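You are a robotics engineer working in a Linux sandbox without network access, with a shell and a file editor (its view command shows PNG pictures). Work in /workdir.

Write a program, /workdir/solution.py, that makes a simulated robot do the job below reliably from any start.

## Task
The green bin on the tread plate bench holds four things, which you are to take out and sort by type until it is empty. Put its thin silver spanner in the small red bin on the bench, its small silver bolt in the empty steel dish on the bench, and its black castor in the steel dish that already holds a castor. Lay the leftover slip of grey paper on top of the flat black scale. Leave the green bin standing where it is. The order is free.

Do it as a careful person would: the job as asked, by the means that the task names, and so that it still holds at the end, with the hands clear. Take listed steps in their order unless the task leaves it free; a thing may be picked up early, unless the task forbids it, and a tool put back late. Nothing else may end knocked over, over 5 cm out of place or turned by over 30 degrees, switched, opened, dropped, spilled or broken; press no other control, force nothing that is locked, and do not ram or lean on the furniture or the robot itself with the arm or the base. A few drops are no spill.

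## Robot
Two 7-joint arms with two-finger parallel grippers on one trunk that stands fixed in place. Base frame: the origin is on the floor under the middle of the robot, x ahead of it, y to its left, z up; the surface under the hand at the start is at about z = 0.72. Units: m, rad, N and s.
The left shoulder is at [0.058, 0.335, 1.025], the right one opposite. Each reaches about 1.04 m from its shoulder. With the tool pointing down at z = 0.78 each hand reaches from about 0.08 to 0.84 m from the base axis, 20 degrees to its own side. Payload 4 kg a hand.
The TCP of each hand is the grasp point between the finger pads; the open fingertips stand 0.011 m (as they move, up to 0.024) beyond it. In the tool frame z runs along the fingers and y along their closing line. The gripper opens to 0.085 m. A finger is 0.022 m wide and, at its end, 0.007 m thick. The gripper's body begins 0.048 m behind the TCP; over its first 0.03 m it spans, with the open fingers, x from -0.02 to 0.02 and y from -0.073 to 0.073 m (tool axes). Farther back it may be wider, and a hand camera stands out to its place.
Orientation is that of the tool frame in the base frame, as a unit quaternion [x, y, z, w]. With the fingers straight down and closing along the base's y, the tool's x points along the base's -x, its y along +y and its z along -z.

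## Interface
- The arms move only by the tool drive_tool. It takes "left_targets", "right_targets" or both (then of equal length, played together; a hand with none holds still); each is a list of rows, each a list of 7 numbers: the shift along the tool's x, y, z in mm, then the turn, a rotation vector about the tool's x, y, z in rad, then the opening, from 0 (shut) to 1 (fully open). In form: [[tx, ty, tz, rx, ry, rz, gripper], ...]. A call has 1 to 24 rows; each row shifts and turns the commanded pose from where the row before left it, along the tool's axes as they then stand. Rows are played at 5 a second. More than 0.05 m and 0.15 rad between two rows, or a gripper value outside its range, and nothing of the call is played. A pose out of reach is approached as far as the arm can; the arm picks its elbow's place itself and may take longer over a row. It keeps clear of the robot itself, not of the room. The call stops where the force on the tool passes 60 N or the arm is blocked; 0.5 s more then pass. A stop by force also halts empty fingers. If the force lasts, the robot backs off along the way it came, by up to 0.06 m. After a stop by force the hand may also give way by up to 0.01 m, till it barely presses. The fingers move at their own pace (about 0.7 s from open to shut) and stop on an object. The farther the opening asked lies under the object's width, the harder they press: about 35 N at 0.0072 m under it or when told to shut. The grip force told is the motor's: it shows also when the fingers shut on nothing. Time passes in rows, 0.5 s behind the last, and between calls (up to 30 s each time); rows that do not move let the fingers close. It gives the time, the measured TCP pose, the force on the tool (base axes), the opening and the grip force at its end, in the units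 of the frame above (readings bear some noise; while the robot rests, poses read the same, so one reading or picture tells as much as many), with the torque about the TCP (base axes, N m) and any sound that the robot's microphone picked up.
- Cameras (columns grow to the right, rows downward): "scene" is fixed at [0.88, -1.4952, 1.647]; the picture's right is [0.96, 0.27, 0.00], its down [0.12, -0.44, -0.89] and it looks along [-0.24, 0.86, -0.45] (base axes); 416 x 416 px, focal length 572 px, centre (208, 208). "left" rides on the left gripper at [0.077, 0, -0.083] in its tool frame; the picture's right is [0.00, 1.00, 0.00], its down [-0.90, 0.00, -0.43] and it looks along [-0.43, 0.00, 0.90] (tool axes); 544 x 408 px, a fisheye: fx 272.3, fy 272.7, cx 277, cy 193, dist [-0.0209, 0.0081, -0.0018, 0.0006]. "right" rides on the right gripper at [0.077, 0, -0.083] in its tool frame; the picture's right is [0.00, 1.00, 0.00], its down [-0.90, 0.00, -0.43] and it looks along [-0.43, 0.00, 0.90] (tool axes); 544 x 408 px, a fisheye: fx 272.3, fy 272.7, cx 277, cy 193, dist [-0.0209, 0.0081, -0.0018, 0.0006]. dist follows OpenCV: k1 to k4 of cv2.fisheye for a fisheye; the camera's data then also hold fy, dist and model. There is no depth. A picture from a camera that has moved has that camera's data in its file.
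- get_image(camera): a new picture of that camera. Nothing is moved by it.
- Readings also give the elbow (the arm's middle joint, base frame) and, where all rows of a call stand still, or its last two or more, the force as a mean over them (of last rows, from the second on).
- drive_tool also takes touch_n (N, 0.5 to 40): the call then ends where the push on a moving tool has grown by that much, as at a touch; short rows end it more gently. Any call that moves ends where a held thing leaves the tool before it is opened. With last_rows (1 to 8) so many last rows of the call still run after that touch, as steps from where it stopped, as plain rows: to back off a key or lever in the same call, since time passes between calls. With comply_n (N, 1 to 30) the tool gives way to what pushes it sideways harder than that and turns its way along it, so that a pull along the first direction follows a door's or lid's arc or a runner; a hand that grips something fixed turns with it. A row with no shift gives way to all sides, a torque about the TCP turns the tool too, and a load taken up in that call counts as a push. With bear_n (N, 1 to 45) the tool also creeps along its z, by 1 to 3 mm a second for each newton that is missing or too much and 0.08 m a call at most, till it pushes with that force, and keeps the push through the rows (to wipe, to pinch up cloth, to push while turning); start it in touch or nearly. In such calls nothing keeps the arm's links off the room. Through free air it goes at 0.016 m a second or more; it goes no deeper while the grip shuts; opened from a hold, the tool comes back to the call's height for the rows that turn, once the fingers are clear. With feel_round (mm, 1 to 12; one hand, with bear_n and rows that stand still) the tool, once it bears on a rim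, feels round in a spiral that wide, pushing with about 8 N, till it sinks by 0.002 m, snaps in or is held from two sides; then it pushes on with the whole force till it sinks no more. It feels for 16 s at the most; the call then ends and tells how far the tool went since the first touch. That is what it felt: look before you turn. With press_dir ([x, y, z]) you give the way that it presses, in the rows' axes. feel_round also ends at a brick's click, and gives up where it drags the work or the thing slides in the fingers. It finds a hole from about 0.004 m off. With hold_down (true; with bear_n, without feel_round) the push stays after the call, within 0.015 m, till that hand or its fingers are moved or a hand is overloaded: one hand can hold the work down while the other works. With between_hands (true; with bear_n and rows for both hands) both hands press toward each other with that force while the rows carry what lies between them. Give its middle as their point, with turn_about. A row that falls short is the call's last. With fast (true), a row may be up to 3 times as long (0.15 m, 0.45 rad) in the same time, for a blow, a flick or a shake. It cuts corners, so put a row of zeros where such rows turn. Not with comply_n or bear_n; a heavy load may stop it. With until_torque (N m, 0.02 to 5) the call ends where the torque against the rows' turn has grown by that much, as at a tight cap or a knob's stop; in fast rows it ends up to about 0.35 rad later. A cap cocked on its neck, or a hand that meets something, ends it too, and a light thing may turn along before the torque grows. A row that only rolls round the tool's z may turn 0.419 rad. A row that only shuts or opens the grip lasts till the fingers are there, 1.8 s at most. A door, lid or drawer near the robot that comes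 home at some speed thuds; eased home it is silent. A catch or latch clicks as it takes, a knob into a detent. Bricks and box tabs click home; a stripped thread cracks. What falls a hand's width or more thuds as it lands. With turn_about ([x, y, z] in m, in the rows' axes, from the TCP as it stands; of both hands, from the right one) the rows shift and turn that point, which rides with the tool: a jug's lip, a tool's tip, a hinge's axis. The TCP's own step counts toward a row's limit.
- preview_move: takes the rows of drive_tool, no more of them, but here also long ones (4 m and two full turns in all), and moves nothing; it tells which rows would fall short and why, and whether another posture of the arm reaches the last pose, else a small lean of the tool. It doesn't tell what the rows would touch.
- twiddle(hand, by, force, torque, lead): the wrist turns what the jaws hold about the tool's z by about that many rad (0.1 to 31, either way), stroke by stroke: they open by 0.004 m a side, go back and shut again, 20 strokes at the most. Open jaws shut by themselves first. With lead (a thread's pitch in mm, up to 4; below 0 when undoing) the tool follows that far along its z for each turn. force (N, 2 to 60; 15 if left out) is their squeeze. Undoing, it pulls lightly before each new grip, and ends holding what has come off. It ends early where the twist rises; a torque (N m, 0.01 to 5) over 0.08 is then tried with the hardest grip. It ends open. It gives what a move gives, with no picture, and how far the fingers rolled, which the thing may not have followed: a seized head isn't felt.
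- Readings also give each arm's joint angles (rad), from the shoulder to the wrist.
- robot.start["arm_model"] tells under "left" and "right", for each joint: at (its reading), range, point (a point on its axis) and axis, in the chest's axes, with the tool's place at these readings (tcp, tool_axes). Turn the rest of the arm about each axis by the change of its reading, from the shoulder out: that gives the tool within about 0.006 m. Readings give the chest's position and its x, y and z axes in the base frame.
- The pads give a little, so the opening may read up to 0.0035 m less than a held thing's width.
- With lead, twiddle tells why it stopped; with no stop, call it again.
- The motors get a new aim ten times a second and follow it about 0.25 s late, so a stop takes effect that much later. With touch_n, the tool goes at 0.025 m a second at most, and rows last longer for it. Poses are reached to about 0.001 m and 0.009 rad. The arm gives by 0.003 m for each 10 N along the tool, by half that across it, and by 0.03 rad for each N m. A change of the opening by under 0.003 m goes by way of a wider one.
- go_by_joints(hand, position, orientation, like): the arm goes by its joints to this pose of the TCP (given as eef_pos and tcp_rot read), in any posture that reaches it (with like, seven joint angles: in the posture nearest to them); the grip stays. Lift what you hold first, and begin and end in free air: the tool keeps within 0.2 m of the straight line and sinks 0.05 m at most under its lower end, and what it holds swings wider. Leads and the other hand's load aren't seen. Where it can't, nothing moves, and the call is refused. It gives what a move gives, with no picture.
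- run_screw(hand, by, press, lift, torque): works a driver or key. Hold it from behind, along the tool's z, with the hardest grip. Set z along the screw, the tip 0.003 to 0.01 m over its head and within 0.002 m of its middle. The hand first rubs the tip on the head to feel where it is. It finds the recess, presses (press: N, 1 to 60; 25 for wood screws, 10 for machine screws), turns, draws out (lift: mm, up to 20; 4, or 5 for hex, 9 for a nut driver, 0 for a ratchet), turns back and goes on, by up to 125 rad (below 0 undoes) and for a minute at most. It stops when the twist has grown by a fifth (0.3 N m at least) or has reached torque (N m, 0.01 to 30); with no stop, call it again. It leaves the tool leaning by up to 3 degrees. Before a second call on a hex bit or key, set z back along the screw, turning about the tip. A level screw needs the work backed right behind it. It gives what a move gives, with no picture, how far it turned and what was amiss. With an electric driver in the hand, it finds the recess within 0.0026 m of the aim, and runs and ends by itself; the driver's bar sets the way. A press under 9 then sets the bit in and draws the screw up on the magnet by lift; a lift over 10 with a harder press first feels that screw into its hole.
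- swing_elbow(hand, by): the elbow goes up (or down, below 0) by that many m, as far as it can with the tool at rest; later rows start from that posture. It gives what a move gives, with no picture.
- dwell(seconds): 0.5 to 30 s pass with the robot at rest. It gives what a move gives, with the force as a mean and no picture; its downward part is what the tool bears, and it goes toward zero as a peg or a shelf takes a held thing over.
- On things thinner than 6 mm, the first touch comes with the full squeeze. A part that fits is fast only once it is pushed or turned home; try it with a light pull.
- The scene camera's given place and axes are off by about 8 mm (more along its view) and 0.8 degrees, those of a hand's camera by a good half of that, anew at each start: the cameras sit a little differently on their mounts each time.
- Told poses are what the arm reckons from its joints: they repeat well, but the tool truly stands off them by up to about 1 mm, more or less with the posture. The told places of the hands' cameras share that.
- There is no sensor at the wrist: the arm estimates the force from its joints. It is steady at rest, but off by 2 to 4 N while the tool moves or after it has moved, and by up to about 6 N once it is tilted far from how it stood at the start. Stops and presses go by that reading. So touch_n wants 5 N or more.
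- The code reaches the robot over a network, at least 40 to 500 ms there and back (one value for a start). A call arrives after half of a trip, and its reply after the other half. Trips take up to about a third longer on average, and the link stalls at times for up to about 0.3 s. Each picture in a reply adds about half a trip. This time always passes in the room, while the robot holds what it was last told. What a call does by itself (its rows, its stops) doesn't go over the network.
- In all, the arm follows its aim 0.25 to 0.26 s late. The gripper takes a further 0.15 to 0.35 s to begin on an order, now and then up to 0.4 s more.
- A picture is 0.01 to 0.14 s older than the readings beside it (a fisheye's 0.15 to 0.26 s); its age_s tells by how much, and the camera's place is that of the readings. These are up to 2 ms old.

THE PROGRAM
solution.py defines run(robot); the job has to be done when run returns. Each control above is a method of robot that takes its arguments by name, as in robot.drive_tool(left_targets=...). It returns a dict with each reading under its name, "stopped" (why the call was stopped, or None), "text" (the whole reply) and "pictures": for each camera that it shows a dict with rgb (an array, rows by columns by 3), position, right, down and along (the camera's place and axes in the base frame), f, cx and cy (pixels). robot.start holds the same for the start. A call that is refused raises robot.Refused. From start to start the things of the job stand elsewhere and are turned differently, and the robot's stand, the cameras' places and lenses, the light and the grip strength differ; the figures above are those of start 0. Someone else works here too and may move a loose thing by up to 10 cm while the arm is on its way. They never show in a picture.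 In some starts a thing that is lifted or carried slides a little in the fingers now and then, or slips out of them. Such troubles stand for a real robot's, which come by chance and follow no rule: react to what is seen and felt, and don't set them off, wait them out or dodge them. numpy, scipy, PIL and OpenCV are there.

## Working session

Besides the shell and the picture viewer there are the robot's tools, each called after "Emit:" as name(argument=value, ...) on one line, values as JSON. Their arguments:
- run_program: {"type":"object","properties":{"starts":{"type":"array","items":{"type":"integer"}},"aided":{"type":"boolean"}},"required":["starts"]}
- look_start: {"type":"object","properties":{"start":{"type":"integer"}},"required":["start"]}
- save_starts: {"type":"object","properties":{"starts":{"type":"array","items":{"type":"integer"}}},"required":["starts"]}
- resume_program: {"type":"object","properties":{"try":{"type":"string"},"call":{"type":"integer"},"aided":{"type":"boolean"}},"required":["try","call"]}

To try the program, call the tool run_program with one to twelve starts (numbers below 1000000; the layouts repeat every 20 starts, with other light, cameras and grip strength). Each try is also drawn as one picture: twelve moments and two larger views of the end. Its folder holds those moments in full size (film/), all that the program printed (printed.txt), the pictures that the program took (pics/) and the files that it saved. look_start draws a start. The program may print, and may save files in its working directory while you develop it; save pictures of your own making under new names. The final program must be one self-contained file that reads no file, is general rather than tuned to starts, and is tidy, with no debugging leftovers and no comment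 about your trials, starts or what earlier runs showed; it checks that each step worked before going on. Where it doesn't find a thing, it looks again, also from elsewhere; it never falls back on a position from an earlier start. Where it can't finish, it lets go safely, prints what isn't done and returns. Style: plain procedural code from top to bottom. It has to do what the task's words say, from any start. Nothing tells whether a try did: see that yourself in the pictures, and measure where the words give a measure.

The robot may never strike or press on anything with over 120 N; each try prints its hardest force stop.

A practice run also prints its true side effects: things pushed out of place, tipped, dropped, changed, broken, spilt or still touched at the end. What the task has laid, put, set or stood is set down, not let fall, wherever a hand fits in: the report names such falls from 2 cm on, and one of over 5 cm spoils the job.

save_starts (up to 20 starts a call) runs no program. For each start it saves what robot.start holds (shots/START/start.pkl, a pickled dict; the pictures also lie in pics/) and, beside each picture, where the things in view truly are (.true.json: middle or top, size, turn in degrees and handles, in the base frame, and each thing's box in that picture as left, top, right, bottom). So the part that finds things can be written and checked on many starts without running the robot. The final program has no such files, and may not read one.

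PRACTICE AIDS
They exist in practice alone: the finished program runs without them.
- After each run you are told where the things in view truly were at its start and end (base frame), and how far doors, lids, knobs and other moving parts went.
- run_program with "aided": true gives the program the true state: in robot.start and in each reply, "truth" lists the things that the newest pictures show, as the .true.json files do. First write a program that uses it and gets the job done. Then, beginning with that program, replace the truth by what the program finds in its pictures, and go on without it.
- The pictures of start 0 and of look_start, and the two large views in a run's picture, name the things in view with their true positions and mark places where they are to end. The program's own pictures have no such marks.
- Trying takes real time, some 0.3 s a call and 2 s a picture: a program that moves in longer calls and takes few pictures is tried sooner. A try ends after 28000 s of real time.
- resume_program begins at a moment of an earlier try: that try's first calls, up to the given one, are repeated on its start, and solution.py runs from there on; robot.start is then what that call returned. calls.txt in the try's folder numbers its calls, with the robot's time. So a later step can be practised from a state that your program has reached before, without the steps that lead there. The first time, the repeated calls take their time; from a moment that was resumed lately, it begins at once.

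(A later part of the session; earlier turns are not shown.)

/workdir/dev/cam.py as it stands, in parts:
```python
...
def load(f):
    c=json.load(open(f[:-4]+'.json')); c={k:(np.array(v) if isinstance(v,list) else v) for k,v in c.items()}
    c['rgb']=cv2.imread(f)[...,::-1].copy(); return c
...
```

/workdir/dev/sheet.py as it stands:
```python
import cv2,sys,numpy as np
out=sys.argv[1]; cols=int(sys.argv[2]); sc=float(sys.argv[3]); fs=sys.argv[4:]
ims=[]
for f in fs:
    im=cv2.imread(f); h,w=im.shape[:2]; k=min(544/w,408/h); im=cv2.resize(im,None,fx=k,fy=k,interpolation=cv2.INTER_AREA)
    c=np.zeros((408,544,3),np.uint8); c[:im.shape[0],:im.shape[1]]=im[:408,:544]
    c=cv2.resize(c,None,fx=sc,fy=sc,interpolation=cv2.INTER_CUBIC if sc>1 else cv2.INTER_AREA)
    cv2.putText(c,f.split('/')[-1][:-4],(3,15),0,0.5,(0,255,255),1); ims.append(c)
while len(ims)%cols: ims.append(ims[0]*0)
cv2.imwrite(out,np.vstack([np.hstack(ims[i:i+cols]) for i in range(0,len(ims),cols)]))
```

Emit:
run_program(starts=[0,8,13], aided=true)

```text
start 0: the program ran to its end; ended at 40 s after 23 calls; force stops 0; side effects: none; picture: runs/005_start0/film.png
truly, at the start (base frame, m): bare castor middle [0.476, 0.101, 0.726], turned -89.0 degrees; steel parts dish middle [0.75, 0.37, 0.741], turned -90.0 degrees; spanner middle [0.55, 0.075, 0.728], turned -90.0 degrees; small red spares bin middle [0.519, -0.36, 0.77], turned 93.0 degrees; castor bolt middle [0.485, 0.024, 0.728], turned -90.0 degrees; steel parts dish middle [0.514, -0.119, 0.741], turned 92.0 degrees; paper scrap middle [0.505, 0.19, 0.724], its own corners [[0.513, 0.26, 0.724], [0.439, 0.166, 0.724], [0.498, 0.12, 0.724], [0.572, 0.214, 0.724]], 100% lying open; kitchen scale middle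 [0.487, 0.492, 0.729], turned -84.0 degrees; bare castor wheel middle [0.476, 0.087, 0.765], turned to -0.5 degrees (shut 0.0, open 360.0); bare castor fork middle [0.476, 0.096, 0.746], turned to -1.3 degrees (shut 0.0, open 360.0); large green spares bin middle [0.505, 0.12, 0.79], turned 0.0 degrees; kitchen scale tare button middle [0.407, 0.429, 0.739], slid to -0.0 (shut 0.0, open 0.002); bagged castor middle [0.71, 0.005, 0.745], turned -5.0 degrees; far brake castor wheel middle [0.747, 0.356, 0.775], turned to 0.1 degrees (shut 0.0, open 360.0); full polythene bag middle [0.714, -0.01, 0.74]
truly, at the end (base frame, m): bare castor middle [0.476, 0.101, 0.726], turned -89.0 degrees; steel parts dish middle [0.75, 0.37, 0.741], turned -90.0 degrees; spanner middle [0.55, 0.075, 0.728], turned -90.0 degrees; small red spares bin middle [0.519, -0.36, 0.77], turned 93.0 degrees; castor bolt middle [0.485, 0.024, 0.728], turned -90.0 degrees; steel parts dish middle [0.514, -0.119, 0.741], turned 92.0 degrees; paper scrap middle [0.48, 0.483, 0.747], its own corners [[0.481, 0.545, 0.759], [0.419, 0.467, 0.755], [0.477, 0.42, 0.755], [0.54, 0.498, 0.758]], 91% lying open; kitchen scale middle [0.487, 0.492, 0.729], turned -84.0 degrees; kitchen scale tare button middle [0.407, 0.429, 0.739], slid to -0.0 (shut 0.0, open 0.002); far brake castor wheel middle [0.747, 0.356, 0.775], turned to 0.1 degrees (shut 0.0, open 360.0); far brake castor fork middle [0.749, 0.365, 0.756], turned to -12.6 degrees (shut 0.0, open 360.0); far brake castor middle [0.75, 0.37, 0.736], turned -90.0 degrees; tool drawer middle [0.542, 0.22, 0.599], slid to 0.0 (shut 0.0, open 0.34); large green spares bin middle [0.505, 0.12, 0.79], turned 0.0 degrees; bagged castor middle [0.7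, -0.372, 0.745], turned 90.0 degrees; bare castor fork middle [0.476, 0.096, 0.746], turned to -1.3 degrees (shut 0.0, open 360.0)
truly, parts that move: bare castor wheel turns from 0 (shut) to 360 (open) degrees: -0.5 at the start, -0.5 to -0.4 on the way, -0.4 at the end; bare castor fork turns from 0 (shut) to 360 (open) degrees: -1.3 at the start, -1.3 to -1.3 on the way, -1.3 at the end; kitchen scale tare button slides from 0 (shut) to 2 (open) mm: -0 at the start, -0 to -0 on the way, -0 at the end; far brake castor wheel turns from 0 (shut) to 360 (open) degrees: 0.1 at the start, 0.1 to 0.1 on the way, 0.1 at the end; castor wheel turns from 0 (shut) to 360 (open) degrees: -0.4 at the start, -0.4 to -0.1 on the way, -0.4 at the end; castor fork turns from 0 (shut) to 360 (open) degrees: -1.5 at the start, -1.6 to -1.5 on the way, -1.6 at the end; tool drawer slides from 0 (shut) to 340 (open) mm: 0 at the start, 0 to 0 on the way, 0 at the end; far brake castor fork turns from 0 (shut) to 360 (open) degrees: -12.6 at the start, -12.6 to -12.6 on the way, -12.6 at the end
move [ 0.42 -0.35  1.03] t=2.3 [ 0.4191 -0.3501  1.0299] F [0.3, 0.5, -0.5] gap 0.0852 gf 0.0 []
move [0.505 0.19  0.9  ] t=6.9 [0.5052 0.1899 0.8997] F [0.8, 0.2, -0.6] gap 0.0424 gf 0.1 []
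move [0.505 0.19  0.76 ] t=8.8 [0.505  0.1897 0.7601] F [0.2, 0.5, -0.4] gap 0.0424 gf 0.1 []
move [0.505 0.19  0.72 ] t=10.7 [0.5053 0.1893 0.7473] F [-0.6, 0.1, 1.0] gap 0.0424 gf 0.0 ['stopped in row 7 (left hand): the force on the tool changed by as much as was asked; the commanded pose now li']
pinch t=19.1 [0.5067 0.1893 0.7501] F [-0.6, -0.8, 7.5] gap 0.0016 gf 15.9 []
    paper [0.507, 0.189, 0.728] top 0.746 open 0.68 cz [0.724, 0.726, 0.725, 0.724]
move [0.5067 0.1893 0.9501] t=21.1 [0.5055 0.1895 0.9458] F [1.2, -0.2, -0.9] gap 0.0016 gf 15.3 []
    paper [0.506, 0.19, 0.917] top 0.942 open 0.59 cz [0.899, 0.902, 0.902, 0.901]
move [0.487 0.492 0.95 ] t=23.3 [0.4861 0.492  0.9493] F [0.4, 0.1, 0.2] gap 0.0016 gf 16.3 []
    paper [0.486, 0.493, 0.921] top 0.946 open 0.6 cz [0.902, 0.905, 0.906, 0.905]
move [0.487 0.492 0.775] t=25.7 [0.4876 0.492  0.7743] F [1.0, 0.0, 0.0] gap 0.0016 gf 15.5 []
move [0.487 0.492 0.75 ] t=27.6 [0.4882 0.4921 0.7641] F [-0.3, 0.2, 0.9] gap 0.0016 gf 15.5 ['stopped in row 7 (left hand): the force on the tool changed by as much as was asked; the commanded pose now li']
    paper [0.488, 0.493, 0.742] top 0.761 open 0.69 cz [0.738, 0.739, 0.739, 0.738]
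spread t=31.8 [0.4882 0.4925 0.7578] F [0.2, 0.8, 4.7] gap 0.0605 gf 1.5 []
    paper [0.481, 0.483, 0.742] top 0.754 open 0.95 cz [0.74, 0.739, 0.742, 0.742]
move [0.487 0.492 0.82 ] t=33.2 [0.4863 0.4915 0.8178] F [-0.1, 0.4, -0.4] gap 0.0504 gf 0.1 []
    paper [0.481, 0.484, 0.746] top 0.758 open 0.92 cz [0.757, 0.758, 0.754, 0.754]
grip t=34.7 [0.4866 0.4917 0.8181] F [-0.1, -0.5, -0.2] gap 0.0 gf 27.9 []
move [0.487 0.492 0.79 ] t=35.6 [0.4866 0.4919 0.7894] F [0.5, 0.3, 0.6] gap 0.0 gf 28.2 []
move [0.487 0.492 0.75 ] t=38.5 [0.4869 0.4921 0.7634] F [0.2, -0.1, 1.9] gap 0.0 gf 27.7 ['stopped in row 12 (left hand): the force on the tool changed by as much as was asked; the commanded pose now l']
    paper [0.48, 0.482, 0.75] top 0.771 open 0.8 cz [0.766, 0.771, 0.769, 0.769]
move [0.487 0.492 0.82 ] t=39.7 [0.4865 0.4923 0.8196] F [0.8, 0.0, -0.3] gap 0.0 gf 28.1 []
    paper [0.48, 0.483, 0.747] top 0.759 open 0.91 cz [0.758, 0.759, 0.755, 0.755]

start 8: the program ran to its end; ended at 39 s after 31 calls; force stops 0; side effects: none; picture: runs/005_start8/film.png
truly, at the start (base frame, m): bare castor middle [0.476, 0.101, 0.726], turned -89.0 degrees; steel parts dish middle [0.75, 0.37, 0.741], turned -90.0 degrees; spanner middle [0.55, 0.075, 0.728], turned -90.0 degrees; small red spares bin middle [0.513, -0.327, 0.77], turned -135.0 degrees; castor bolt middle [0.485, 0.024, 0.728], turned -90.0 degrees; steel parts dish middle [0.52, -0.12, 0.741], turned -90.0 degrees; paper scrap middle [0.505, 0.19, 0.724], its own corners [[0.513, 0.26, 0.724], [0.439, 0.166, 0.724], [0.498, 0.12, 0.724], [0.572, 0.214, 0.724]], 100% lying open; kitchen scale middle [0.481, 0.437, 0.729], turned 145.0 degrees; bare castor wheel middle [0.476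, 0.087, 0.765], turned to -0.5 degrees (shut 0.0, open 360.0); bare castor fork middle [0.476, 0.096, 0.746], turned to -1.3 degrees (shut 0.0, open 360.0); large green spares bin middle [0.505, 0.12, 0.79], turned 0.0 degrees; kitchen scale tare button middle [0.485, 0.539, 0.739], slid to -0.0 (shut 0.0, open 0.002); far brake castor wheel middle [0.747, 0.356, 0.775], turned to 0.1 degrees (shut 0.0, open 360.0)
truly, at the end (base frame, m): bare castor middle [0.476, 0.101, 0.726], turned -89.0 degrees; steel parts dish middle [0.75, 0.37, 0.741], turned -90.0 degrees; spanner middle [0.55, 0.075, 0.728], turned -90.0 degrees; small red spares bin middle [0.513, -0.327, 0.77], turned -135.0 degrees; castor bolt middle [0.485, 0.024, 0.728], turned -90.0 degrees; steel parts dish middle [0.52, -0.12, 0.741], turned -90.0 degrees; paper scrap middle [0.505, 0.19, 0.724], its own corners [[0.513, 0.26, 0.724], [0.439, 0.166, 0.724], [0.498, 0.12, 0.724], [0.572, 0.214, 0.724]], 100% lying open; kitchen scale middle [0.481, 0.437, 0.729], turned 145.0 degrees; large green spares bin middle [0.505, 0.12, 0.79], turned 0.0 degrees; bare castor wheel middle [0.476, 0.087, 0.765], turned to -0.5 degrees (shut 0.0, open 360.0); bare castor fork middle [0.476, 0.096, 0.746], turned to -1.3 degrees (shut 0.0, open 360.0); far brake castor wheel middle [0.747, 0.356, 0.775], turned to 0.1 degrees (shut 0.0, open 360.0); far brake castor pedal middle [0.743, 0.337, 0.746], turned to -0.0 degrees (shut 0.0, open 24.0); far brake castor fork middle [0.749, 0.365, 0.756], turned to -12.6 degrees (shut 0.0, open 360.0); tool drawer middle [0.542, 0.22, 0.599], slid to 0.0 (shut 0.0, open 0.34); far brake castor middle [0.75, 0.37, 0.736], turned -90.0 degrees
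truly, parts that move: bare castor wheel turns from 0 (shut) to 360 (open) degrees: -0.5 at the start, -0.5 to -0.5 on the way, -0.5 at the end; bare castor fork turns from 0 (shut) to 360 (open) degrees: -1.3 at the start, -1.3 to -1.3 on the way, -1.3 at the end; kitchen scale tare button slides from 0 (shut) to 2 (open) mm: -0 at the start, -0 to -0 on the way, -0 at the end; far brake castor wheel turns from 0 (shut) to 360 (open) degrees: 0.1 at the start, 0.1 to 0.1 on the way, 0.1 at the end; castor wheel turns from 0 (shut) to 360 (open) degrees: -0.4 at the start, -0.4 to -0.1 on the way, -0.1 at the end; castor fork turns from 0 (shut) to 360 (open) degrees: -1.5 at the start, -1.5 to -1.5 on the way, -1.5 at the end; castor fork turns from 0 (shut) to 360 (open) degrees: -2.6 at the start, -2.6 to -2.6 on the way, -2.6 at the end; far brake castor pedal turns from 0 (shut) to 24 (open) degrees: -0 at the start, -0 to -0 on the way, -0 at the end
 0.268  0.9909] F [1.6, 0.5, 4.1] gap 0.0432 gf 0.1 []
pinch t=16.0 [0.4592 0.2679 0.983 ] F [-0.3, 0.2, 4.0] gap 0.0083 gf 0.1 []
    paper [0.505, 0.19, 0.724] top 0.725 open 1.0 cz [0.724, 0.724, 0.724, 0.724]
move [0.4592 0.2679 1.183 ] t=17.2 [0.458  0.2694 0.9851] F [0.5, 0.4, 3.3] gap 0.0083 gf 0.0 ['left hand out of reach, approached as far as the arm can: row 1 (row 1: joint 6, 7 at its end (1 is at the sho']
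    paper [0.505, 0.19, 0.724] top 0.725 open 1.0 cz [0.724, 0.724, 0.724, 0.724]
move [0.481 0.437 0.95 ] t=18.3 [0.4573 0.2723 0.9839] F [0.2, -0.5, 3.3] gap 0.0083 gf 0.1 ['left hand out of reach, approached as far as the arm can: row 1 (row 1: joint 6, 7 at its end (1 is at the sho']
    paper [0.505, 0.19, 0.724] top 0.725 open 1.0 cz [0.724, 0.724, 0.724, 0.724]
move [0.481 0.437 0.775] t=19.5 [0.4568 0.2755 0.9809] F [-0.2, 1.1, 4.4] gap 0.0083 gf 0.1 ['left hand out of reach, approached as far as the arm can: row 1 (row 1: joint 6, 7 at its end (1 is at the sho']
move [0.481 0.437 0.765] t=23.2 [0.4575 0.2902 0.9642] F [0.5, 0.7, 2.0] gap 0.0083 gf 0.1 ['left hand out of reach, approached as far as the arm can: row 1 (row 1: joint 6, 7 at its end (1 is at the sho']
grip t=24.7 [0.4574 0.2903 0.964 ] F [1.4, 0.2, 3.0] gap 0.0509 gf 0.1 []
    paper [0.505, 0.19, 0.724] top 0.725 open 1.0 cz [0.724, 0.724, 0.724, 0.724]
move [0.481 0.437 0.82 ] t=25.8 [0.4566 0.2928 0.962 ] F [0.1, 1.7, 1.8] gap 0.0509 gf 0.1 ['left hand out of reach, approached as far as the arm can: row 1 (row 1: joint 6, 7 at its end (1 is at the sho']
    paper [0.505, 0.19, 0.724] top 0.725 open 1.0 cz [0.724, 0.724, 0.724, 0.724]
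grip t=27.8 [0.4566 0.2927 0.9621] F [0.2, 1.4, 1.7] gap 0.0 gf 17.9 []
move [0.481 0.437 0.79 ] t=28.7 [0.456  0.2951 0.9598] F [0.5, 2.2, 2.3] gap 0.0 gf 17.7 ['left hand out of reach, approached as far as the arm can: row 1 (row 1: joint 6, 7 at its end (1 is at the sho']
move [0.481 0.437 0.75 ] t=37.4 [0.4479 0.3342 0.9178] F [-0.8, 2.0, 5.3] gap 0.0 gf 18.9 ['left hand out of reach, approached as far as the arm can: row 2 (row 2: joint 6, 7 at its end (1 is at the sho']
    paper [0.505, 0.19, 0.724] top 0.725 open 1.0 cz [0.724, 0.724, 0.724, 0.724]
move [0.481 0.437 0.82 ] t=38.6 [0.448  0.3351 0.9173] F [-0.4, 1.9, 4.2] gap 0.0 gf 18.5 ['left hand out of reach, approached as far as the arm can: row 1 (row 1: joint 6, 7 at its end (1 is at the sho']
    paper [0.505, 0.19, 0.724] top 0.725 open 1.0 cz [0.724, 0.724, 0.724, 0.724]

start 13: the program ran to its end; ended at 38 s after 22 calls; force stops 0; side effects: none; picture: runs/005_start13/film.png
truly, at the start (base frame, m): bare castor middle [0.476, 0.101, 0.726], turned -89.0 degrees; steel parts dish middle [0.75, 0.37, 0.741], turned -90.0 degrees; spanner middle [0.55, 0.075, 0.728], turned -90.0 degrees; small red spares bin middle [0.512, -0.354, 0.77], turned -167.0 degrees; castor bolt middle [0.485, 0.024, 0.728], turned -90.0 degrees; steel parts dish middle [0.462, -0.122, 0.741], turned 3.0 degrees; paper scrap middle [0.505, 0.19, 0.724], its own corners [[0.513, 0.26, 0.724], [0.439, 0.166, 0.724], [0.498, 0.12, 0.724], [0.572, 0.214, 0.724]], 100% lying open; kitchen scale middle [0.529, 0.499, 0.729], turned 106.0 degrees; bare castor wheel middle [0.476, 0.087, 0.765], turned to -0.5 degrees (shut 0.0, open 360.0); bare castor fork middle [0.476, 0.096, 0.746], turned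 to -1.3 degrees (shut 0.0, open 360.0); large green spares bin middle [0.505, 0.12, 0.79], turned 0.0 degrees; bagged castor middle [0.71, 0.005, 0.745], turned -5.0 degrees; full polythene bag middle [0.714, -0.01, 0.74]; castor fork middle [0.713, -0.015, 0.74], turned to -1.2 degrees (shut 0.0, open 360.0); frontmost empty polythene bag of the heap middle [0.758, -0.057, 0.777]; castor wheel middle [0.72, -0.034, 0.736], turned to -0.0 degrees (shut 0.0, open 360.0)
truly, at the end (base frame, m): bare castor middle [0.476, 0.101, 0.726], turned -89.0 degrees; steel parts dish middle [0.75, 0.37, 0.741], turned -90.0 degrees; spanner middle [0.55, 0.075, 0.728], turned -90.0 degrees; small red spares bin middle [0.512, -0.354, 0.77], turned -167.0 degrees; castor bolt middle [0.485, 0.024, 0.728], turned -90.0 degrees; steel parts dish middle [0.462, -0.122, 0.741], turned 3.0 degrees; paper scrap middle [0.535, 0.511, 0.742], its own corners [[0.526, 0.573, 0.74], [0.475, 0.491, 0.744], [0.534, 0.445, 0.74], [0.593, 0.542, 0.743]], 93% lying open; kitchen scale middle [0.529, 0.499, 0.729], turned 107.0 degrees; kitchen scale tare button middle [0.596, 0.576, 0.739], slid to -0.0 (shut 0.0, open 0.002); far brake castor wheel middle [0.747, 0.356, 0.775], turned to 0.1 degrees (shut 0.0, open 360.0); far brake castor fork middle [0.749, 0.365, 0.756], turned to -12.6 degrees (shut 0.0, open 360.0); far brake castor middle [0.75, 0.37, 0.736], turned -90.0 degrees; far brake castor pedal middle [0.743, 0.337, 0.746], turned to -0.0 degrees (shut 0.0, open 24.0); tool drawer middle [0.542, 0.22, 0.599], slid to 0.0 (shut 0.0, open 0.34); large green spares bin middle [0.505, 0.12, 0.79], turned 0.0 degrees; bagged castor middle [0.7, -0.372, 0.745], turned 90.0 degrees
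truly, parts that move: bare castor wheel turns from 0 (shut) to 360 (open) degrees: -0.5 at the start, -0.5 to -0.5 on the way, -0.5 at the end; bare castor fork turns from 0 (shut) to 360 (open) degrees: -1.3 at the start, -1.3 to -1.3 on the way, -1.3 at the end; castor fork turns from 0 (shut) to 360 (open) degrees: -1.2 at the start, -1.6 to -1.2 on the way, -1.6 at the end; castor wheel turns from 0 (shut) to 360 (open) degrees: -0 at the start, -0.4 to -0 on the way, -0.4 at the end; castor fork turns from 0 (shut) to 360 (open) degrees: -1.5 at the start, -1.5 to -1.5 on the way, -1.5 at the end; castor fork turns from 0 (shut) to 360 (open) degrees: -2.6 at the start, -2.6 to -2.6 on the way, -2.6 at the end; tool drawer slides from 0 (shut) to 340 (open) mm: 0 at the start, 0 to 0 on the way, 0 at the end; far brake castor wheel turns from 0 (shut) to 360 (open) degrees: 0.1 at the start, 0.1 to 0.1 on the way, 0.1 at the end
move [ 0.42 -0.35  1.03] t=2.7 [ 0.4205 -0.3489  1.0296] F [1.7, -0.4, 2.9] gap 0.0851 gf 0.0 []
move [0.505 0.19  0.9  ] t=7.3 [0.5042 0.1899 0.8997] F [-0.9, -0.7, 0.7] gap 0.0223 gf 0.0 []
move [0.505 0.19  0.76 ] t=9.3 [0.5058 0.1901 0.7595] F [-0.8, -1.1, 1.4] gap 0.0223 gf 0.0 []
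move [0.505 0.19  0.72 ] t=11.2 [0.506  0.1907 0.7489] F [-1.0, -1.7, 1.9] gap 0.0223 gf 0.0 ['stopped in row 7 (left hand): the force on the tool changed by as much as was asked; the commanded pose now li']
pinch t=19.4 [0.5069 0.1897 0.7489] F [-1.4, -0.4, 8.2] gap 0.0016 gf 10.3 []
    paper [0.505, 0.191, 0.728] top 0.741 open 0.88 cz [0.735, 0.725, 0.741, 0.725]
move [0.5069 0.1897 0.9489] t=21.7 [0.5068 0.1902 0.9463] F [-0.8, -0.2, -0.5] gap 0.0016 gf 10.5 []
    paper [0.505, 0.191, 0.921] top 0.947 open 0.84 cz [0.905, 0.907, 0.947, 0.921]
move [0.529 0.499 0.95 ] t=24.0 [0.5309 0.4989 0.9492] F [-1.3, -0.5, -0.3] gap 0.0016 gf 10.2 []
    paper [0.529, 0.5, 0.923] top 0.949 open 0.84 cz [0.908, 0.909, 0.949, 0.923]
move [0.529 0.499 0.775] t=26.6 [0.5285 0.4994 0.7747] F [-1.3, -0.3, -0.8] gap 0.0016 gf 10.5 []
move [0.529 0.499 0.765] t=27.6 [0.5291 0.4991 0.7648] F [-1.3, -0.4, 1.8] gap 0.0016 gf 10.3 []
grip t=29.2 [0.529  0.4991 0.7649] F [-1.4, -0.7, 0.7] gap 0.0517 gf 0.1 []
    paper [0.535, 0.512, 0.742] top 0.754 open 0.93 cz [0.743, 0.74, 0.744, 0.74]
move [0.529 0.499 0.82 ] t=30.5 [0.5288 0.4996 0.8203] F [-0.9, -0.8, -1.1] gap 0.0517 gf 0.0 []
    paper [0.535, 0.512, 0.742] top 0.754 open 0.93 cz [0.743, 0.74, 0.744, 0.74]
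grip t=32.1 [0.529  0.4994 0.8201] F [-0.9, -0.3, -0.6] gap 0.0 gf 20.2 []
move [0.529 0.499 0.79 ] t=33.2 [0.5287 0.4986 0.7898] F [-1.2, -0.3, 1.0] gap 0.0 gf 20.5 []
move [0.529 0.499 0.75 ] t=36.1 [0.5296 0.4986 0.7629] F [-1.7, -0.2, 0.8] gap 0.0 gf 19.9 ['stopped in row 12 (left hand): the force on the tool changed by as much as was asked; the commanded pose now l']
    paper [0.536, 0.512, 0.741] top 0.753 open 0.93 cz [0.745, 0.741, 0.745, 0.741]
move [0.529 0.499 0.82 ] t=37.5 [0.5281 0.4992 0.8203] F [-1.2, -1.0, -1.3] gap 0.0 gf 20.4 []
    paper [0.535, 0.511, 0.742] top 0.754 open 0.93 cz [0.743, 0.74, 0.744, 0.74]
```

```bash
cd /workdir; python3 - <<'E'
import pickle
for s in range(20):
    d=pickle.load(open(f'shots/{s}/start.pkl','rb'))
    print(s,d['left_joint angles'],d['right_joint angles'])
E
head -4 runs/005_start8/printed.txt | cut -c1-300; python3 dev/sheet.py dev/s.png 3 0.7 $(ls runs/005_start0/pics/*.png | tail -4|sed -n '1p;2p;4p') $(ls runs/005_start13/pics/*.png | tail -7|sed -n '1p;2p;7p')
```

```text
0 [-0.482, 0.246, -0.71, 1.443, 0.159, 1.51, 2.918] [0.654, 0.304, -0.122, 1.529, 0.038, 1.309, 2.361]
1 [-0.026, 0.147, -0.408, 1.531, 0.058, 1.475, 2.758] [-0.178, 0.297, -0.798, 1.468, 0.211, 1.463, 2.522]
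2 [0.25, 0.354, 0.508, 1.484, -0.175, 1.347, -2.871] [0.309, 0.368, -0.365, 1.213, 0.127, 1.585, 2.491]
3 [-0.161, 0.148, -0.553, 1.525, 0.079, 1.489, 2.749] [-0.113, 0.335, -0.766, 1.501, 0.232, 1.4, 2.478]
4 [0.403, 0.428, 0.749, 1.421, -0.29, 1.405, -2.796] [0.241, 0.344, -0.407, 1.286, 0.133, 1.538, 2.508]
5 [-0.257, 0.401, -0.71, 1.422, 0.262, 1.414, 2.686] [0.255, 0.361, -0.426, 1.237, 0.147, 1.571, 2.485]
6 [-0.356, 0.386, -0.778, 1.475, 0.271, 1.393, 2.709] [0.253, 0.374, -0.424, 1.332, 0.152, 1.47, 2.473]
7 [-0.047, 0.255, -0.586, 1.496, 0.14, 1.435, 2.599] [-0.143, 0.29, -0.782, 1.318, 0.202, 1.613, 2.532]
8 [0.901, 0.284, 1.126, 1.532, -0.257, 1.485, -2.911] [0.569, 0.272, -0.211, 1.492, 0.059, 1.382, 2.36]
9 [-0.194, 0.26, -0.745, 1.529, 0.176, 1.422, 2.581] [0.115, 0.396, -0.604, 1.421, 0.223, 1.395, 2.419]
10 [0.0, 0.26, -0.546, 1.478, 0.136, 1.442, 2.594] [0.01, 0.36, -0.656, 1.496, 0.222, 1.361, 2.459]
11 [2.407, -0.784, 1.454, 1.557, 0.784, 1.663, 2.232] [0.302, 0.375, -0.38, 1.258, 0.136, 1.532, 2.477]
12 [-0.401, 0.529, -1.072, 1.384, 0.461, 1.492, 2.496] [-0.176, 0.307, -0.82, 1.424, 0.223, 1.504, 2.505]
13 [2.218, -0.712, 1.292, 1.47, 0.707, 1.827, 2.346] [0.244, 0.426, -0.482, 1.403, 0.197, 1.36, 2.41]
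14 [-0.244, 0.188, -0.354, 1.461, 0.065, 1.504, 3.033] [0.016, 0.328, -0.665, 1.271, 0.199, 1.609, 2.494]
15 [-0.11, 0.134, -0.485, 1.438, 0.063, 1.585, 2.772] [0.265, 0.342, -0.382, 1.243, 0.126, 1.58, 2.517]
16 [-0.206, 0.421, -0.665, 1.454, 0.26, 1.356, 2.67] [0.038, 0.297, -0.586, 1.279, 0.162, 1.613, 2.545]
17 [-0.223, 0.363, -0.604, 1.457, 0.204, 1.382, 2.752] [0.115, 0.386, -0.576, 1.459, 0.211, 1.36, 2.438]
18 [-0.724, 0.466, -1.288, 1.445, 0.445, 1.56, 2.604] [0.126, 0.389, -0.588, 1.408, 0.22, 1.407, 2.428]
19 [2.342, -0.654, 1.496, 1.463, 0.658, 1.7, 2.377] [0.41, 0.396, -0.265, 1.234, 0.103, 1.524, 2.482]
move [ 0.42 -0.35  1.03] t=3.0 [ 0.4203 -0.349   1.0303] F [-3.1, 1.3, -0.2] gap 0.0851 gf 0.0 []
move [0.505 0.19  0.9  ] t=5.3 [0.4691 0.2632 1.0199] F [0.6, 0.8, 3.0] gap 0.0432 gf 0.0 ['left hand out of reach, approached as far as the arm can: row 8 (row 8: joint 6, 7 at its end (1 is at the sho']
move [0.505 0.19  0.76 ] t=6.2 [0.4687 0.2643 1.019 ] F [0.8, -0.1, 3.9] gap 0.0432 gf 0.0 ['left hand out of reach, approached as far as the arm can: row 1 (row 1: joint 6, 7 at its end (1 is at the sho']
move [0.505 0.19  0.72 ] t=12.9 [0.4587 0.268  0.9909] F [1.6, 0.5, 4.1] gap 0.0432 gf 0.1 []
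```

View /workdir/dev/s.png

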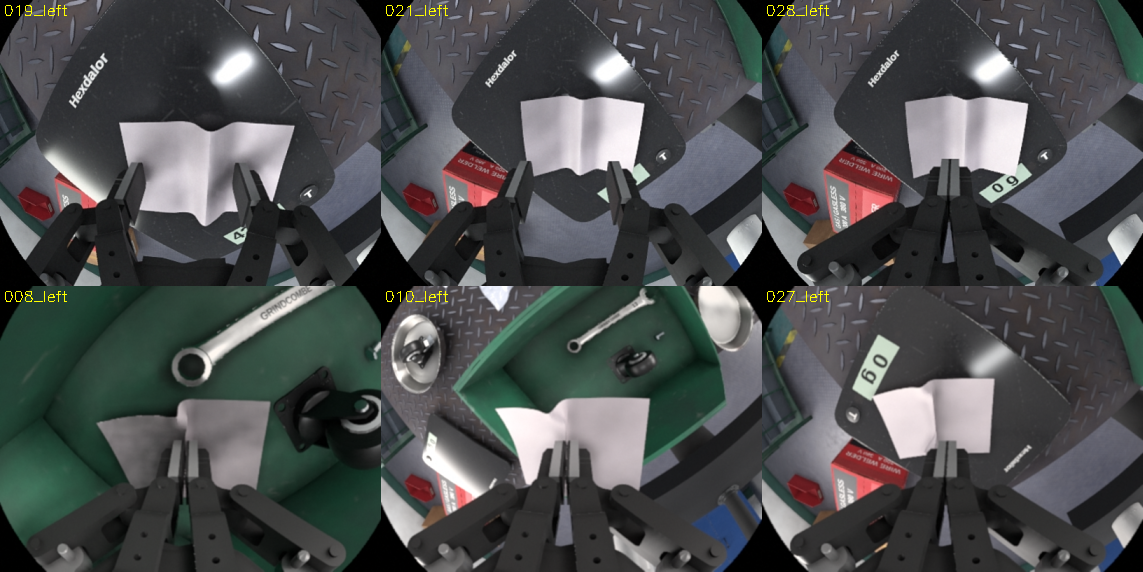

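```bash
cd /workdir
cat > dev/base.py <<'E'
import numpy as np, time, pickle
from scipy.spatial.transform import Rotation as Rot
S={}
SH={'left':np.array([.058,.335]),'right':np.array([.058,-.335])}
def log(*a):
    with open('log.txt','a') as f: print(*a,file=f)
def pose(h):
    r=S['r']; return np.array(r[h+'_eef_pos']),Rot.from_quat(r[h+'_tcp_rot']).as_matrix()
def frame(yaw,tilt=(0,0)):
    return Rot.from_rotvec(np.radians([*tilt,0])).as_matrix()@Rot.from_euler('z',yaw,degrees=True).as_matrix()@np.diag([-1.,1,-1])
def az(h,p): return np.degrees(np.arctan2(*(np.array(p[:2])-SH[h])[::-1]))
def near(a,b): return a+360*np.round((b-a)/360)
def angles(h):
    p,R=pose(h); z=R[:,2]; ax=np.cross([0,0,-1],z); s=np.linalg.norm(ax)
    tilt=ax/max(s,1e-9)*np.arctan2(s,-z[2]); y=Rot.from_rotvec(-tilt).as_matrix()@R[:,1]
    yaw=np.degrees(np.arctan2(-y[0],y[1]))
    return near(yaw,az(h,p)+180+np.degrees(S['r'][h+'_joint angles'][6])*(-1 if h=='left' else 1)),np.degrees(tilt[:2])
def rows(h,p,yaw,g,tilt=(0,0),step=0.04):
    p0,R0=pose(h); p=np.array(p,float); y0,t0=angles(h); yaw=near(yaw,az(h,p)+180); tilt=np.array(tilt,float)
    n=int(max(1,np.ceil(np.linalg.norm(p-p0)/step),np.ceil(np.hypot(yaw-y0,np.linalg.norm(tilt-t0))/7.5)))
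    out=[]
    for i in range(1,n+1):
        R1=frame(y0+(yaw-y0)*i/n,t0+(tilt-t0)*i/n)
        out.append([*map(float,R0.T@(p-p0)/n*1000),*map(float,Rot.from_matrix(R0.T@R1).as_rotvec()),float(g)]); R0=R1
    return out
def extra(r):
    return [l[:150] for l in r['text'].split('\n') if not l.startswith(('clock','left_','right_','chest','left joints','right joints'))]
def brief(h,tag=''):
    r=S['r']; p,R=pose(h); y,t=angles(h)
    log(tag,'t=%.1f'%r['clock'],p,'yaw %.1f'%y,t.round(1),'F',r[h+'_ft_force'],'gap',r[h+'_finger_gap'],'gf',r[h+'_gripper_force'],[e.replace('the force on the tool changed by as much as was asked','TOUCH').split('; the commanded')[0] for e in extra(r)])
def drive(h,rw,**k):
    for i in range(0,len(rw),24):
        S['r']=S['robot'].drive_tool(**{h+'_targets':rw[i:i+24]},**k)
        if S['r']['stopped']: break
    return S['r']
def move(h,p,yaw,g,tilt=(0,0),step=0.04,quiet=False,**k):
    drive(h,rows(h,p,yaw,g,tilt,step),**k)
    if not quiet or S['r']['stopped']: brief(h,'move %s'%np.round(p,4))
    return S['r']
def grip(h,g,**k):
    drive(h,[[0,0,0,0,0,0,g]],**k); brief(h,'grip'); return S['r']
def pic(c):
    r=S['robot'].get_image(camera=c); S['pic']=r; return r
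def thing(name,r=None):
    return [t for t in (r or S['robot'].start)['truth'] if t['name']==name]
def init(robot):
    S['robot']=robot; S['r']=robot.start
def show(c,*names):
    r=pic(c)
    for n in names:
        for t in thing(n,r): log('    ',n,*[(k,t[k]) for k in ('centre','yaw','tilt','now','foot_top_z','top_z','lies_open') if k in t],[c[2] for c in t.get('corners',[])])
def tip(w): return (11+np.sqrt(57.15**2-(w*500-5)**2)-43.1)/1000
E
python3 - <<'E'
import pickle
d={tuple(pickle.load(open(f'/workdir/shots/{s}/start.pkl','rb'))['left_eef_pos'][:2]):s for s in range(20)}
open('/workdir/dev/base.py','a').write(f'''
STARTS={d!r}
def which(robot):
    p=robot.start['left_eef_pos']
    return STARTS[min(STARTS,key=lambda k:abs(k[0]-p[0])+abs(k[1]-p[1]))]
''')
E
cat > dev/e5.py <<'E'
def paper(g0,g1):
    p=np.array(thing('paper scrap')[0]['centre']); sc=np.array(thing('kitchen scale')[0]['centre'])
    R=142; log('paper',g0,g1)
    move('left',[p[0],p[1],0.90],R,g0,quiet=True)
    move('left',[p[0],p[1],0.76],R,g0,step=0.02,quiet=True)
    move('left',[p[0],p[1],0.72],R,g0,step=0.003,touch_n=6)
    drive('left',[[0,0,0,0,0,0,g0]]*2+[[0,0,0,0,0,0,g] for g in np.linspace(g0,g1,5)[1:]]+[[0,0,0,0,0,0,g1]]*2,bear_n=8); brief('left','pinch'); show('left','paper scrap')
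    q,_=pose('left')
    move('left',q+[0,0,0.2],R,g1,step=0.03,quiet=True)
    move('left',[sc[0],sc[1],0.95],R,g1); show('left','paper scrap')
    move('left',[sc[0],sc[1],0.766],R,g1,step=0.02,quiet=True)
    grip('left',0.4)
    move('left',[sc[0],sc[1],0.82],R,0.4,step=0.02,quiet=True); show('left','paper scrap')
    move('left',[sc[0],sc[1],1.0],R,0.4,quiet=True)
CN=('bare castor','bare castor wheel','bare castor fork','far brake castor','far brake castor fork','steel parts dish')
def run(robot):
    init(robot); s=which(robot)
    move('right',[0.42,-0.35,1.03],-30,1,quiet=True)
    if s==13:
        try:
            S['r']=robot.go_by_joints(hand='left',position=[0.45,0.25,1.05],orientation=[0,1,0,0] and list(Rot.from_matrix(frame(120)).as_quat()),like=[0,0.3,-0.3,1.5,0,1.4,0.9]); brief('left','joints'); log(S['r']['left_joint angles'])
        except robot.Refused as e: log('refused',e)
    w=np.array(thing('bare castor wheel')[0]['centre'])
    move('left',[w[0],w[1],0.92],270,0.7,quiet=True)
    zz={0:0.765,8:0.79,13:0.755}[s]
    move('left',[w[0],w[1],zz],270,0.7,step=0.02,touch_n=10); show('left',*CN[:3])
    grip('left',0); show('left',*CN[:3])
    move('left',[w[0],w[1],0.95],270,0,step=0.03); show('left',*CN[:3])
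    d=np.array([0.75,0.37]); dz=zz-0.724
    # plate centre 0.014 to +y of the tcp at yaw 270
    off={0:(0,0.046),8:(-0.046,0),13:(0,0.046)}[s]; yaw={0:270,8:270,13:90}[s]
    pc=d+off; t=pc-np.array([0,0.014])*(1 if yaw==270 else -1)
    move('left',[0.65,0.35,0.93],yaw,0,quiet=True)
    move('left',[*t,0.815+dz],yaw,0); show('left',*CN)
    move('left',[*t,0.734+dz],yaw,0,step=0.005,touch_n=5); show('left',*CN)
    drive('left',[[0,0,0,0,0,0,g] for g in np.linspace(0.3,0.7,5)])
    move('left',[*t,0.88],yaw,0.7,step=0.02,quiet=True); show('left',*CN); pic('scene')
    move('left',[0.6,0.3,0.95],142,0.7,quiet=True)
    paper(*{0:(0.18,0),8:(0.36,0.09),13:(0.5,0.16)}[s])
    if s==0:
        e=np.array([0.514,-0.119])
        move('right',[*e,0.9],-90,0,quiet=True)
        for r in (0,0.04,0.046,0.052,0.058,0.063):
            move('right',[e[0]+r,e[1],0.795],-90,0,step=0.02,quiet=True)
            move('right',[e[0]+r,e[1],0.735],-90,0,step=0.004,touch_n=5); show('right','steel parts dish')
            move('right',[e[0]+r,e[1],0.795],-90,0,step=0.02,quiet=True)
    else:
        b=np.array(thing('large green spares bin')[0]['centre'])
        x,y=b[0]-0.02,b[1]-0.096
        move('right',[x,y,0.92],-90,0.3,quiet=True)
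        move('right',[x,y,0.76],-90,0.3,step=0.02,touch_n=10)
        move('right',[x,y,0.73],-90,0.3,step=0.003,touch_n=5); q,_=pose('right')
        move('right',q+[0,0,0.001],-90,0.3); grip('right',0); move('right',[x,y,0.9],-90,0); show('right','castor bolt')
        e=[np.array(t['centre']) for t in thing('steel parts dish') if t['centre'][1]<0][0]
        move('right',[e[0],e[1],0.9],-90,0,quiet=True); move('right',[e[0],e[1],0.775],-90,0,quiet=True)
        move('right',[e[0],e[1],0.74],-90,0,step=0.003,touch_n=5); grip('right',0.3); move('right',[e[0],e[1],0.92],-90,1); show('right','castor bolt')
        x,y=b[0]+0.045-0.029,b[1]-0.045
        move('right',[x,y,0.92],-90,1,quiet=True)
        move('right',[x,y,0.745],-90,1,step=0.02,touch_n=10)
        move('right',[x,y,0.72],-90,1,step=0.003,touch_n=5); q,_=pose('right'); show('right','spanner')
        ws=np.linspace(0.085,0.02,12)
        drive('right',[[0,0,-1.5,0,0,0,1]]+[[0,0,-1000*(tip(b_)-tip(a_)),0,0,0,b_/0.085] for a_,b_ in zip(ws,ws[1:])]); brief('right','sweep'); show('right','spanner')
        grip('right',0); show('right','spanner')
        move('right',[x,y,0.93],-90,0,step=0.03); show('right','spanner')
        t=thing('small red spares bin')[0]; e=t['centre']; yaw=t['yaw']+90
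        if abs(near(yaw,az('right',e)+180)-az('right',e)-180)>100: yaw+=180
        move('right',[e[0],e[1],0.93],yaw,0); show('right','spanner','small red spares bin')
        move('right',[e[0],e[1],0.80],yaw,0,step=0.02,touch_n=10)
        move('right',[e[0],e[1],0.74],yaw,0,step=0.004,touch_n=5); show('right','spanner','small red spares bin')
        grip('right',0.25); move('right',[e[0],e[1],0.93],yaw,0.25,step=0.02); show('right','spanner','small red spares bin')
E
cat dev/base.py dev/e5.py > solution.py
```

```text
(no output)
```

Emit:
run_program(starts=[0,8,13], aided=true)

```text
start 0: the program ran to its end; ended at 90 s after 57 calls; force stops 0; side effects: none; picture: runs/006_start0/film.png
truly, at the start (base frame, m): bare castor middle [0.476, 0.101, 0.726], turned -89.0 degrees; steel parts dish middle [0.75, 0.37, 0.741], turned -90.0 degrees; spanner middle [0.55, 0.075, 0.728], turned -90.0 degrees; small red spares bin middle [0.519, -0.36, 0.77], turned 93.0 degrees; castor bolt middle [0.485, 0.024, 0.728], turned -90.0 degrees; steel parts dish middle [0.514, -0.119, 0.741], turned 92.0 degrees; paper scrap middle [0.505, 0.19, 0.724], its own corners [[0.513, 0.26, 0.724], [0.439, 0.166, 0.724], [0.498, 0.12, 0.724], [0.572, 0.214, 0.724]], 100% lying open; kitchen scale middle [0.487, 0.492, 0.729], turned -84.0 degrees; bare castor wheel middle [0.476, 0.087, 0.765], turned to -0.5 degrees (shut 0.0, open 360.0); bare castor fork middle [0.476, 0.096, 0.746], turned to -1.3 degrees (shut 0.0, open 360.0); large green spares bin middle [0.505, 0.12, 0.79], turned 0.0 degrees; kitchen scale tare button middle [0.407, 0.429, 0.739], slid to -0.0 (shut 0.0, open 0.002); bagged castor middle [0.71, 0.005, 0.745], turned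 -5.0 degrees; far brake castor wheel middle [0.747, 0.356, 0.775], turned to 0.1 degrees (shut 0.0, open 360.0); full polythene bag middle [0.714, -0.01, 0.74]
truly, at the end (base frame, m): bare castor middle [0.751, 0.431, 0.758], turned -91.0 degrees; steel parts dish middle [0.75, 0.37, 0.741], turned -90.0 degrees; spanner middle [0.55, 0.075, 0.728], turned -90.0 degrees; small red spares bin middle [0.519, -0.36, 0.77], turned 93.0 degrees; castor bolt middle [0.485, 0.024, 0.728], turned -90.0 degrees; steel parts dish middle [0.516, -0.119, 0.741], turned 92.0 degrees; paper scrap middle [0.497, 0.502, 0.744], its own corners [[0.501, 0.567, 0.738], [0.434, 0.484, 0.738], [0.493, 0.437, 0.738], [0.559, 0.52, 0.738]], 96% lying open; kitchen scale middle [0.487, 0.492, 0.729], turned -84.0 degrees; full polythene bag middle [0.721, -0.139, 0.74]; castor wheel middle [0.726, -0.149, 0.736], turned to -0.0 degrees (shut 0.0, open 360.0); castor wheel middle [0.72, -0.034, 0.736], turned to -0.0 degrees (shut 0.0, open 360.0); castor fork middle [0.745, -0.141, 0.74], turned to -2.2 degrees (shut 0.0, open 360.0); full polythene bag middle [0.714, -0.01, 0.74]; castor fork middle [0.713, -0.015, 0.74], turned to -1.2 degrees (shut 0.0, open 360.0); bagged castor middle [0.71, 0.005, 0.745], turned -5.0 degrees; frontmost empty polythene bag of the heap middle [0.758, -0.057, 0.777]
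truly, parts that move: bare castor wheel turns from 0 (shut) to 360 (open) degrees: -0.5 at the start, -72.1 to -0.5 on the way, -72.1 at the end; bare castor fork turns from 0 (shut) to 360 (open) degrees: -1.3 at the start, -3.6 to -0.4 on the way, -3.6 at the end; kitchen scale tare button slides from 0 (shut) to 2 (open) mm: -0 at the start, -0 to -0 on the way, -0 at the end; far brake castor wheel turns from 0 (shut) to 360 (open) degrees: 0.1 at the start, -34.2 to 0.1 on the way, -34.2 at the end; castor wheel turns from 0 (shut) to 360 (open) degrees: -0.4 at the start, -0.4 to -0.1 on the way, -0.4 at the end; castor fork turns from 0 (shut) to 360 (open) degrees: -1.5 at the start, -1.9 to -1.2 on the way, -1.2 at the end; tool drawer slides from 0 (shut) to 340 (open) mm: 0 at the start, 0 to 0 on the way, 0 at the end; far brake castor fork turns from 0 (shut) to 360 (open) degrees: -12.6 at the start, -12.6 to -10.4 on the way, -10.4 at the end

start 8: the program ran to its end; ended at 125 s after 62 calls; force stops 0; side effects: none; picture: runs/006_start8/film.png
truly, at the start (base frame, m): bare castor middle [0.476, 0.101, 0.726], turned -89.0 degrees; steel parts dish middle [0.75, 0.37, 0.741], turned -90.0 degrees; spanner middle [0.55, 0.075, 0.728], turned -90.0 degrees; small red spares bin middle [0.513, -0.327, 0.77], turned -135.0 degrees; castor bolt middle [0.485, 0.024, 0.728], turned -90.0 degrees; steel parts dish middle [0.52, -0.12, 0.741], turned -90.0 degrees; paper scrap middle [0.505, 0.19, 0.724], its own corners [[0.513, 0.26, 0.724], [0.439, 0.166, 0.724], [0.498, 0.12, 0.724], [0.572, 0.214, 0.724]], 100% lying open; kitchen scale middle [0.481, 0.437, 0.729], turned 145.0 degrees; bare castor wheel middle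 [0.476, 0.087, 0.765], turned to -0.5 degrees (shut 0.0, open 360.0); bare castor fork middle [0.476, 0.096, 0.746], turned to -1.3 degrees (shut 0.0, open 360.0); large green spares bin middle [0.505, 0.12, 0.79], turned 0.0 degrees; kitchen scale tare button middle [0.485, 0.539, 0.739], slid to -0.0 (shut 0.0, open 0.002); far brake castor wheel middle [0.747, 0.356, 0.775], turned to 0.1 degrees (shut 0.0, open 360.0)
truly, at the end (base frame, m): bare castor middle [0.704, 0.371, 0.752], turned -95.0 degrees; steel parts dish middle [0.75, 0.37, 0.741], turned -90.0 degrees; spanner middle [0.512, -0.329, 0.728], turned 136.0 degrees; small red spares bin middle [0.513, -0.327, 0.77], turned -135.0 degrees; castor bolt middle [0.52, -0.119, 0.738], turned -89.0 degrees; steel parts dish middle [0.52, -0.12, 0.741], turned -90.0 degrees; paper scrap middle [0.486, 0.445, 0.746], its own corners [[0.488, 0.508, 0.738], [0.426, 0.429, 0.738], [0.486, 0.383, 0.738], [0.546, 0.461, 0.738]], 90% lying open; kitchen scale middle [0.481, 0.437, 0.729], turned 145.0 degrees; bagged castor middle [0.7, -0.372, 0.745], turned 90.0 degrees; castor wheel middle [0.696, -0.267, 0.736], turned to -0.4 degrees (shut 0.0, open 360.0); kitchen scale tare button middle [0.485, 0.539, 0.739], slid to -0.0 (shut 0.0, open 0.002); full polythene bag middle [0.713, -0.368, 0.74]; castor fork middle [0.72, -0.367, 0.74], turned to -1.5 degrees (shut 0.0, open 360.0); castor fork middle [0.714, -0.257, 0.74], turned to -2.6 degrees (shut 0.0, open 360.0); front-row full polythene bag second from the right middle [0.723, -0.256, 0.74]; castor out of the front-row bag second from the ri middle [0.733, -0.252, 0.745], turned -89.0 degrees
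truly, parts that move: bare castor wheel turns from 0 (shut) to 360 (open) degrees: -0.5 at the start, -0.5 to 1.4 on the way, 1.4 at the end; bare castor fork turns from 0 (shut) to 360 (open) degrees: -1.3 at the start, -6.7 to -0.4 on the way, -6.7 at the end; kitchen scale tare button slides from 0 (shut) to 2 (open) mm: -0 at the start, -0 to -0 on the way, -0 at the end; far brake castor wheel turns from 0 (shut) to 360 (open) degrees: 0.1 at the start, -0.2 to 0.1 on the way, -0.2 at the end; castor wheel turns from 0 (shut) to 360 (open) degrees: -0.4 at the start, -0.4 to -0 on the way, -0.4 at the end; castor fork turns from 0 (shut) to 360 (open) degrees: -1.5 at the start, -1.9 to -1.2 on the way, -1.2 at the end; tool drawer slides from 0 (shut) to 340 (open) mm: 0 at the start, 0 to 0 on the way, 0 at the end; far brake castor fork turns from 0 (shut) to 360 (open) degrees: -12.6 at the start, -12.6 to -6.8 on the way, -6.8 at the end

start 13: the program ran to its end; ended at 134 s after 64 calls; force stops 0; side effects: none; picture: runs/006_start13/film.png
truly, at the start (base frame, m): bare castor middle [0.476, 0.101, 0.726], turned -89.0 degrees; steel parts dish middle [0.75, 0.37, 0.741], turned -90.0 degrees; spanner middle [0.55, 0.075, 0.728], turned -90.0 degrees; small red spares bin middle [0.512, -0.354, 0.77], turned -167.0 degrees; castor bolt middle [0.485, 0.024, 0.728], turned -90.0 degrees; steel parts dish middle [0.462, -0.122, 0.741], turned 3.0 degrees; paper scrap middle [0.505, 0.19, 0.724], its own corners [[0.513, 0.26, 0.724], [0.439, 0.166, 0.724], [0.498, 0.12, 0.724], [0.572, 0.214, 0.724]], 100% lying open; kitchen scale middle [0.529, 0.499, 0.729], turned 106.0 degrees; bare castor wheel middle [0.476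, 0.087, 0.765], turned to -0.5 degrees (shut 0.0, open 360.0); bare castor fork middle [0.476, 0.096, 0.746], turned to -1.3 degrees (shut 0.0, open 360.0); large green spares bin middle [0.505, 0.12, 0.79], turned 0.0 degrees; bagged castor middle [0.71, 0.005, 0.745], turned -5.0 degrees; full polythene bag middle [0.714, -0.01, 0.74]; castor fork middle [0.713, -0.015, 0.74], turned to -1.2 degrees (shut 0.0, open 360.0); frontmost empty polythene bag of the heap middle [0.758, -0.057, 0.777]; castor wheel middle [0.72, -0.034, 0.736], turned to -0.0 degrees (shut 0.0, open 360.0)
truly, at the end (base frame, m): bare castor middle [0.75, 0.416, 0.75], turned 90.0 degrees; steel parts dish middle [0.75, 0.37, 0.741], turned -90.0 degrees; spanner middle [0.512, -0.352, 0.728], turned 104.0 degrees; small red spares bin middle [0.512, -0.354, 0.77], turned -167.0 degrees; castor bolt middle [0.462, -0.123, 0.738], turned -89.0 degrees; steel parts dish middle [0.462, -0.122, 0.741], turned 3.0 degrees; paper scrap middle [0.497, 0.194, 0.738], its own corners [[0.502, 0.252, 0.724], [0.439, 0.19, 0.724], [0.491, 0.136, 0.724], [0.555, 0.198, 0.724]], 79% lying open; kitchen scale middle [0.529, 0.499, 0.729], turned 106.0 degrees; bagged castor middle [0.7, -0.372, 0.745], turned 90.0 degrees; full polythene bag middle [0.713, -0.368, 0.74]; kitchen scale tare button middle [0.596, 0.576, 0.739], slid to -0.0 (shut 0.0, open 0.002); castor wheel middle [0.696, -0.267, 0.736], turned to -0.4 degrees (shut 0.0, open 360.0); castor fork middle [0.72, -0.367, 0.74], turned to -1.5 degrees (shut 0.0, open 360.0); castor fork middle [0.714, -0.257, 0.74], turned to -2.6 degrees (shut 0.0, open 360.0); front-row full polythene bag second from the right middle [0.723, -0.256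, 0.74]; castor wheel middle [0.738, -0.358, 0.736], turned to -0.1 degrees (shut 0.0, open 360.0)
truly, parts that move: bare castor wheel turns from 0 (shut) to 360 (open) degrees: -0.5 at the start, -6 to -0.5 on the way, -6 at the end; bare castor fork turns from 0 (shut) to 360 (open) degrees: -1.3 at the start, -1.3 to 2.8 on the way, -0.2 at the end; castor fork turns from 0 (shut) to 360 (open) degrees: -1.2 at the start, -1.6 to -1.2 on the way, -1.2 at the end; castor wheel turns from 0 (shut) to 360 (open) degrees: -0 at the start, -0.4 to -0 on the way, -0.1 at the end; castor fork turns from 0 (shut) to 360 (open) degrees: -1.5 at the start, -1.5 to -1.5 on the way, -1.5 at the end; castor fork turns from 0 (shut) to 360 (open) degrees: -2.6 at the start, -2.6 to -2.6 on the way, -2.6 at the end; far brake castor wheel turns from 0 (shut) to 360 (open) degrees: 0.1 at the start, 0.1 to 4.9 on the way, 4.9 at the end; tool drawer slides from 0 (shut) to 340 (open) mm: 0 at the start, 0 to 0 on the way, 0 at the end
```

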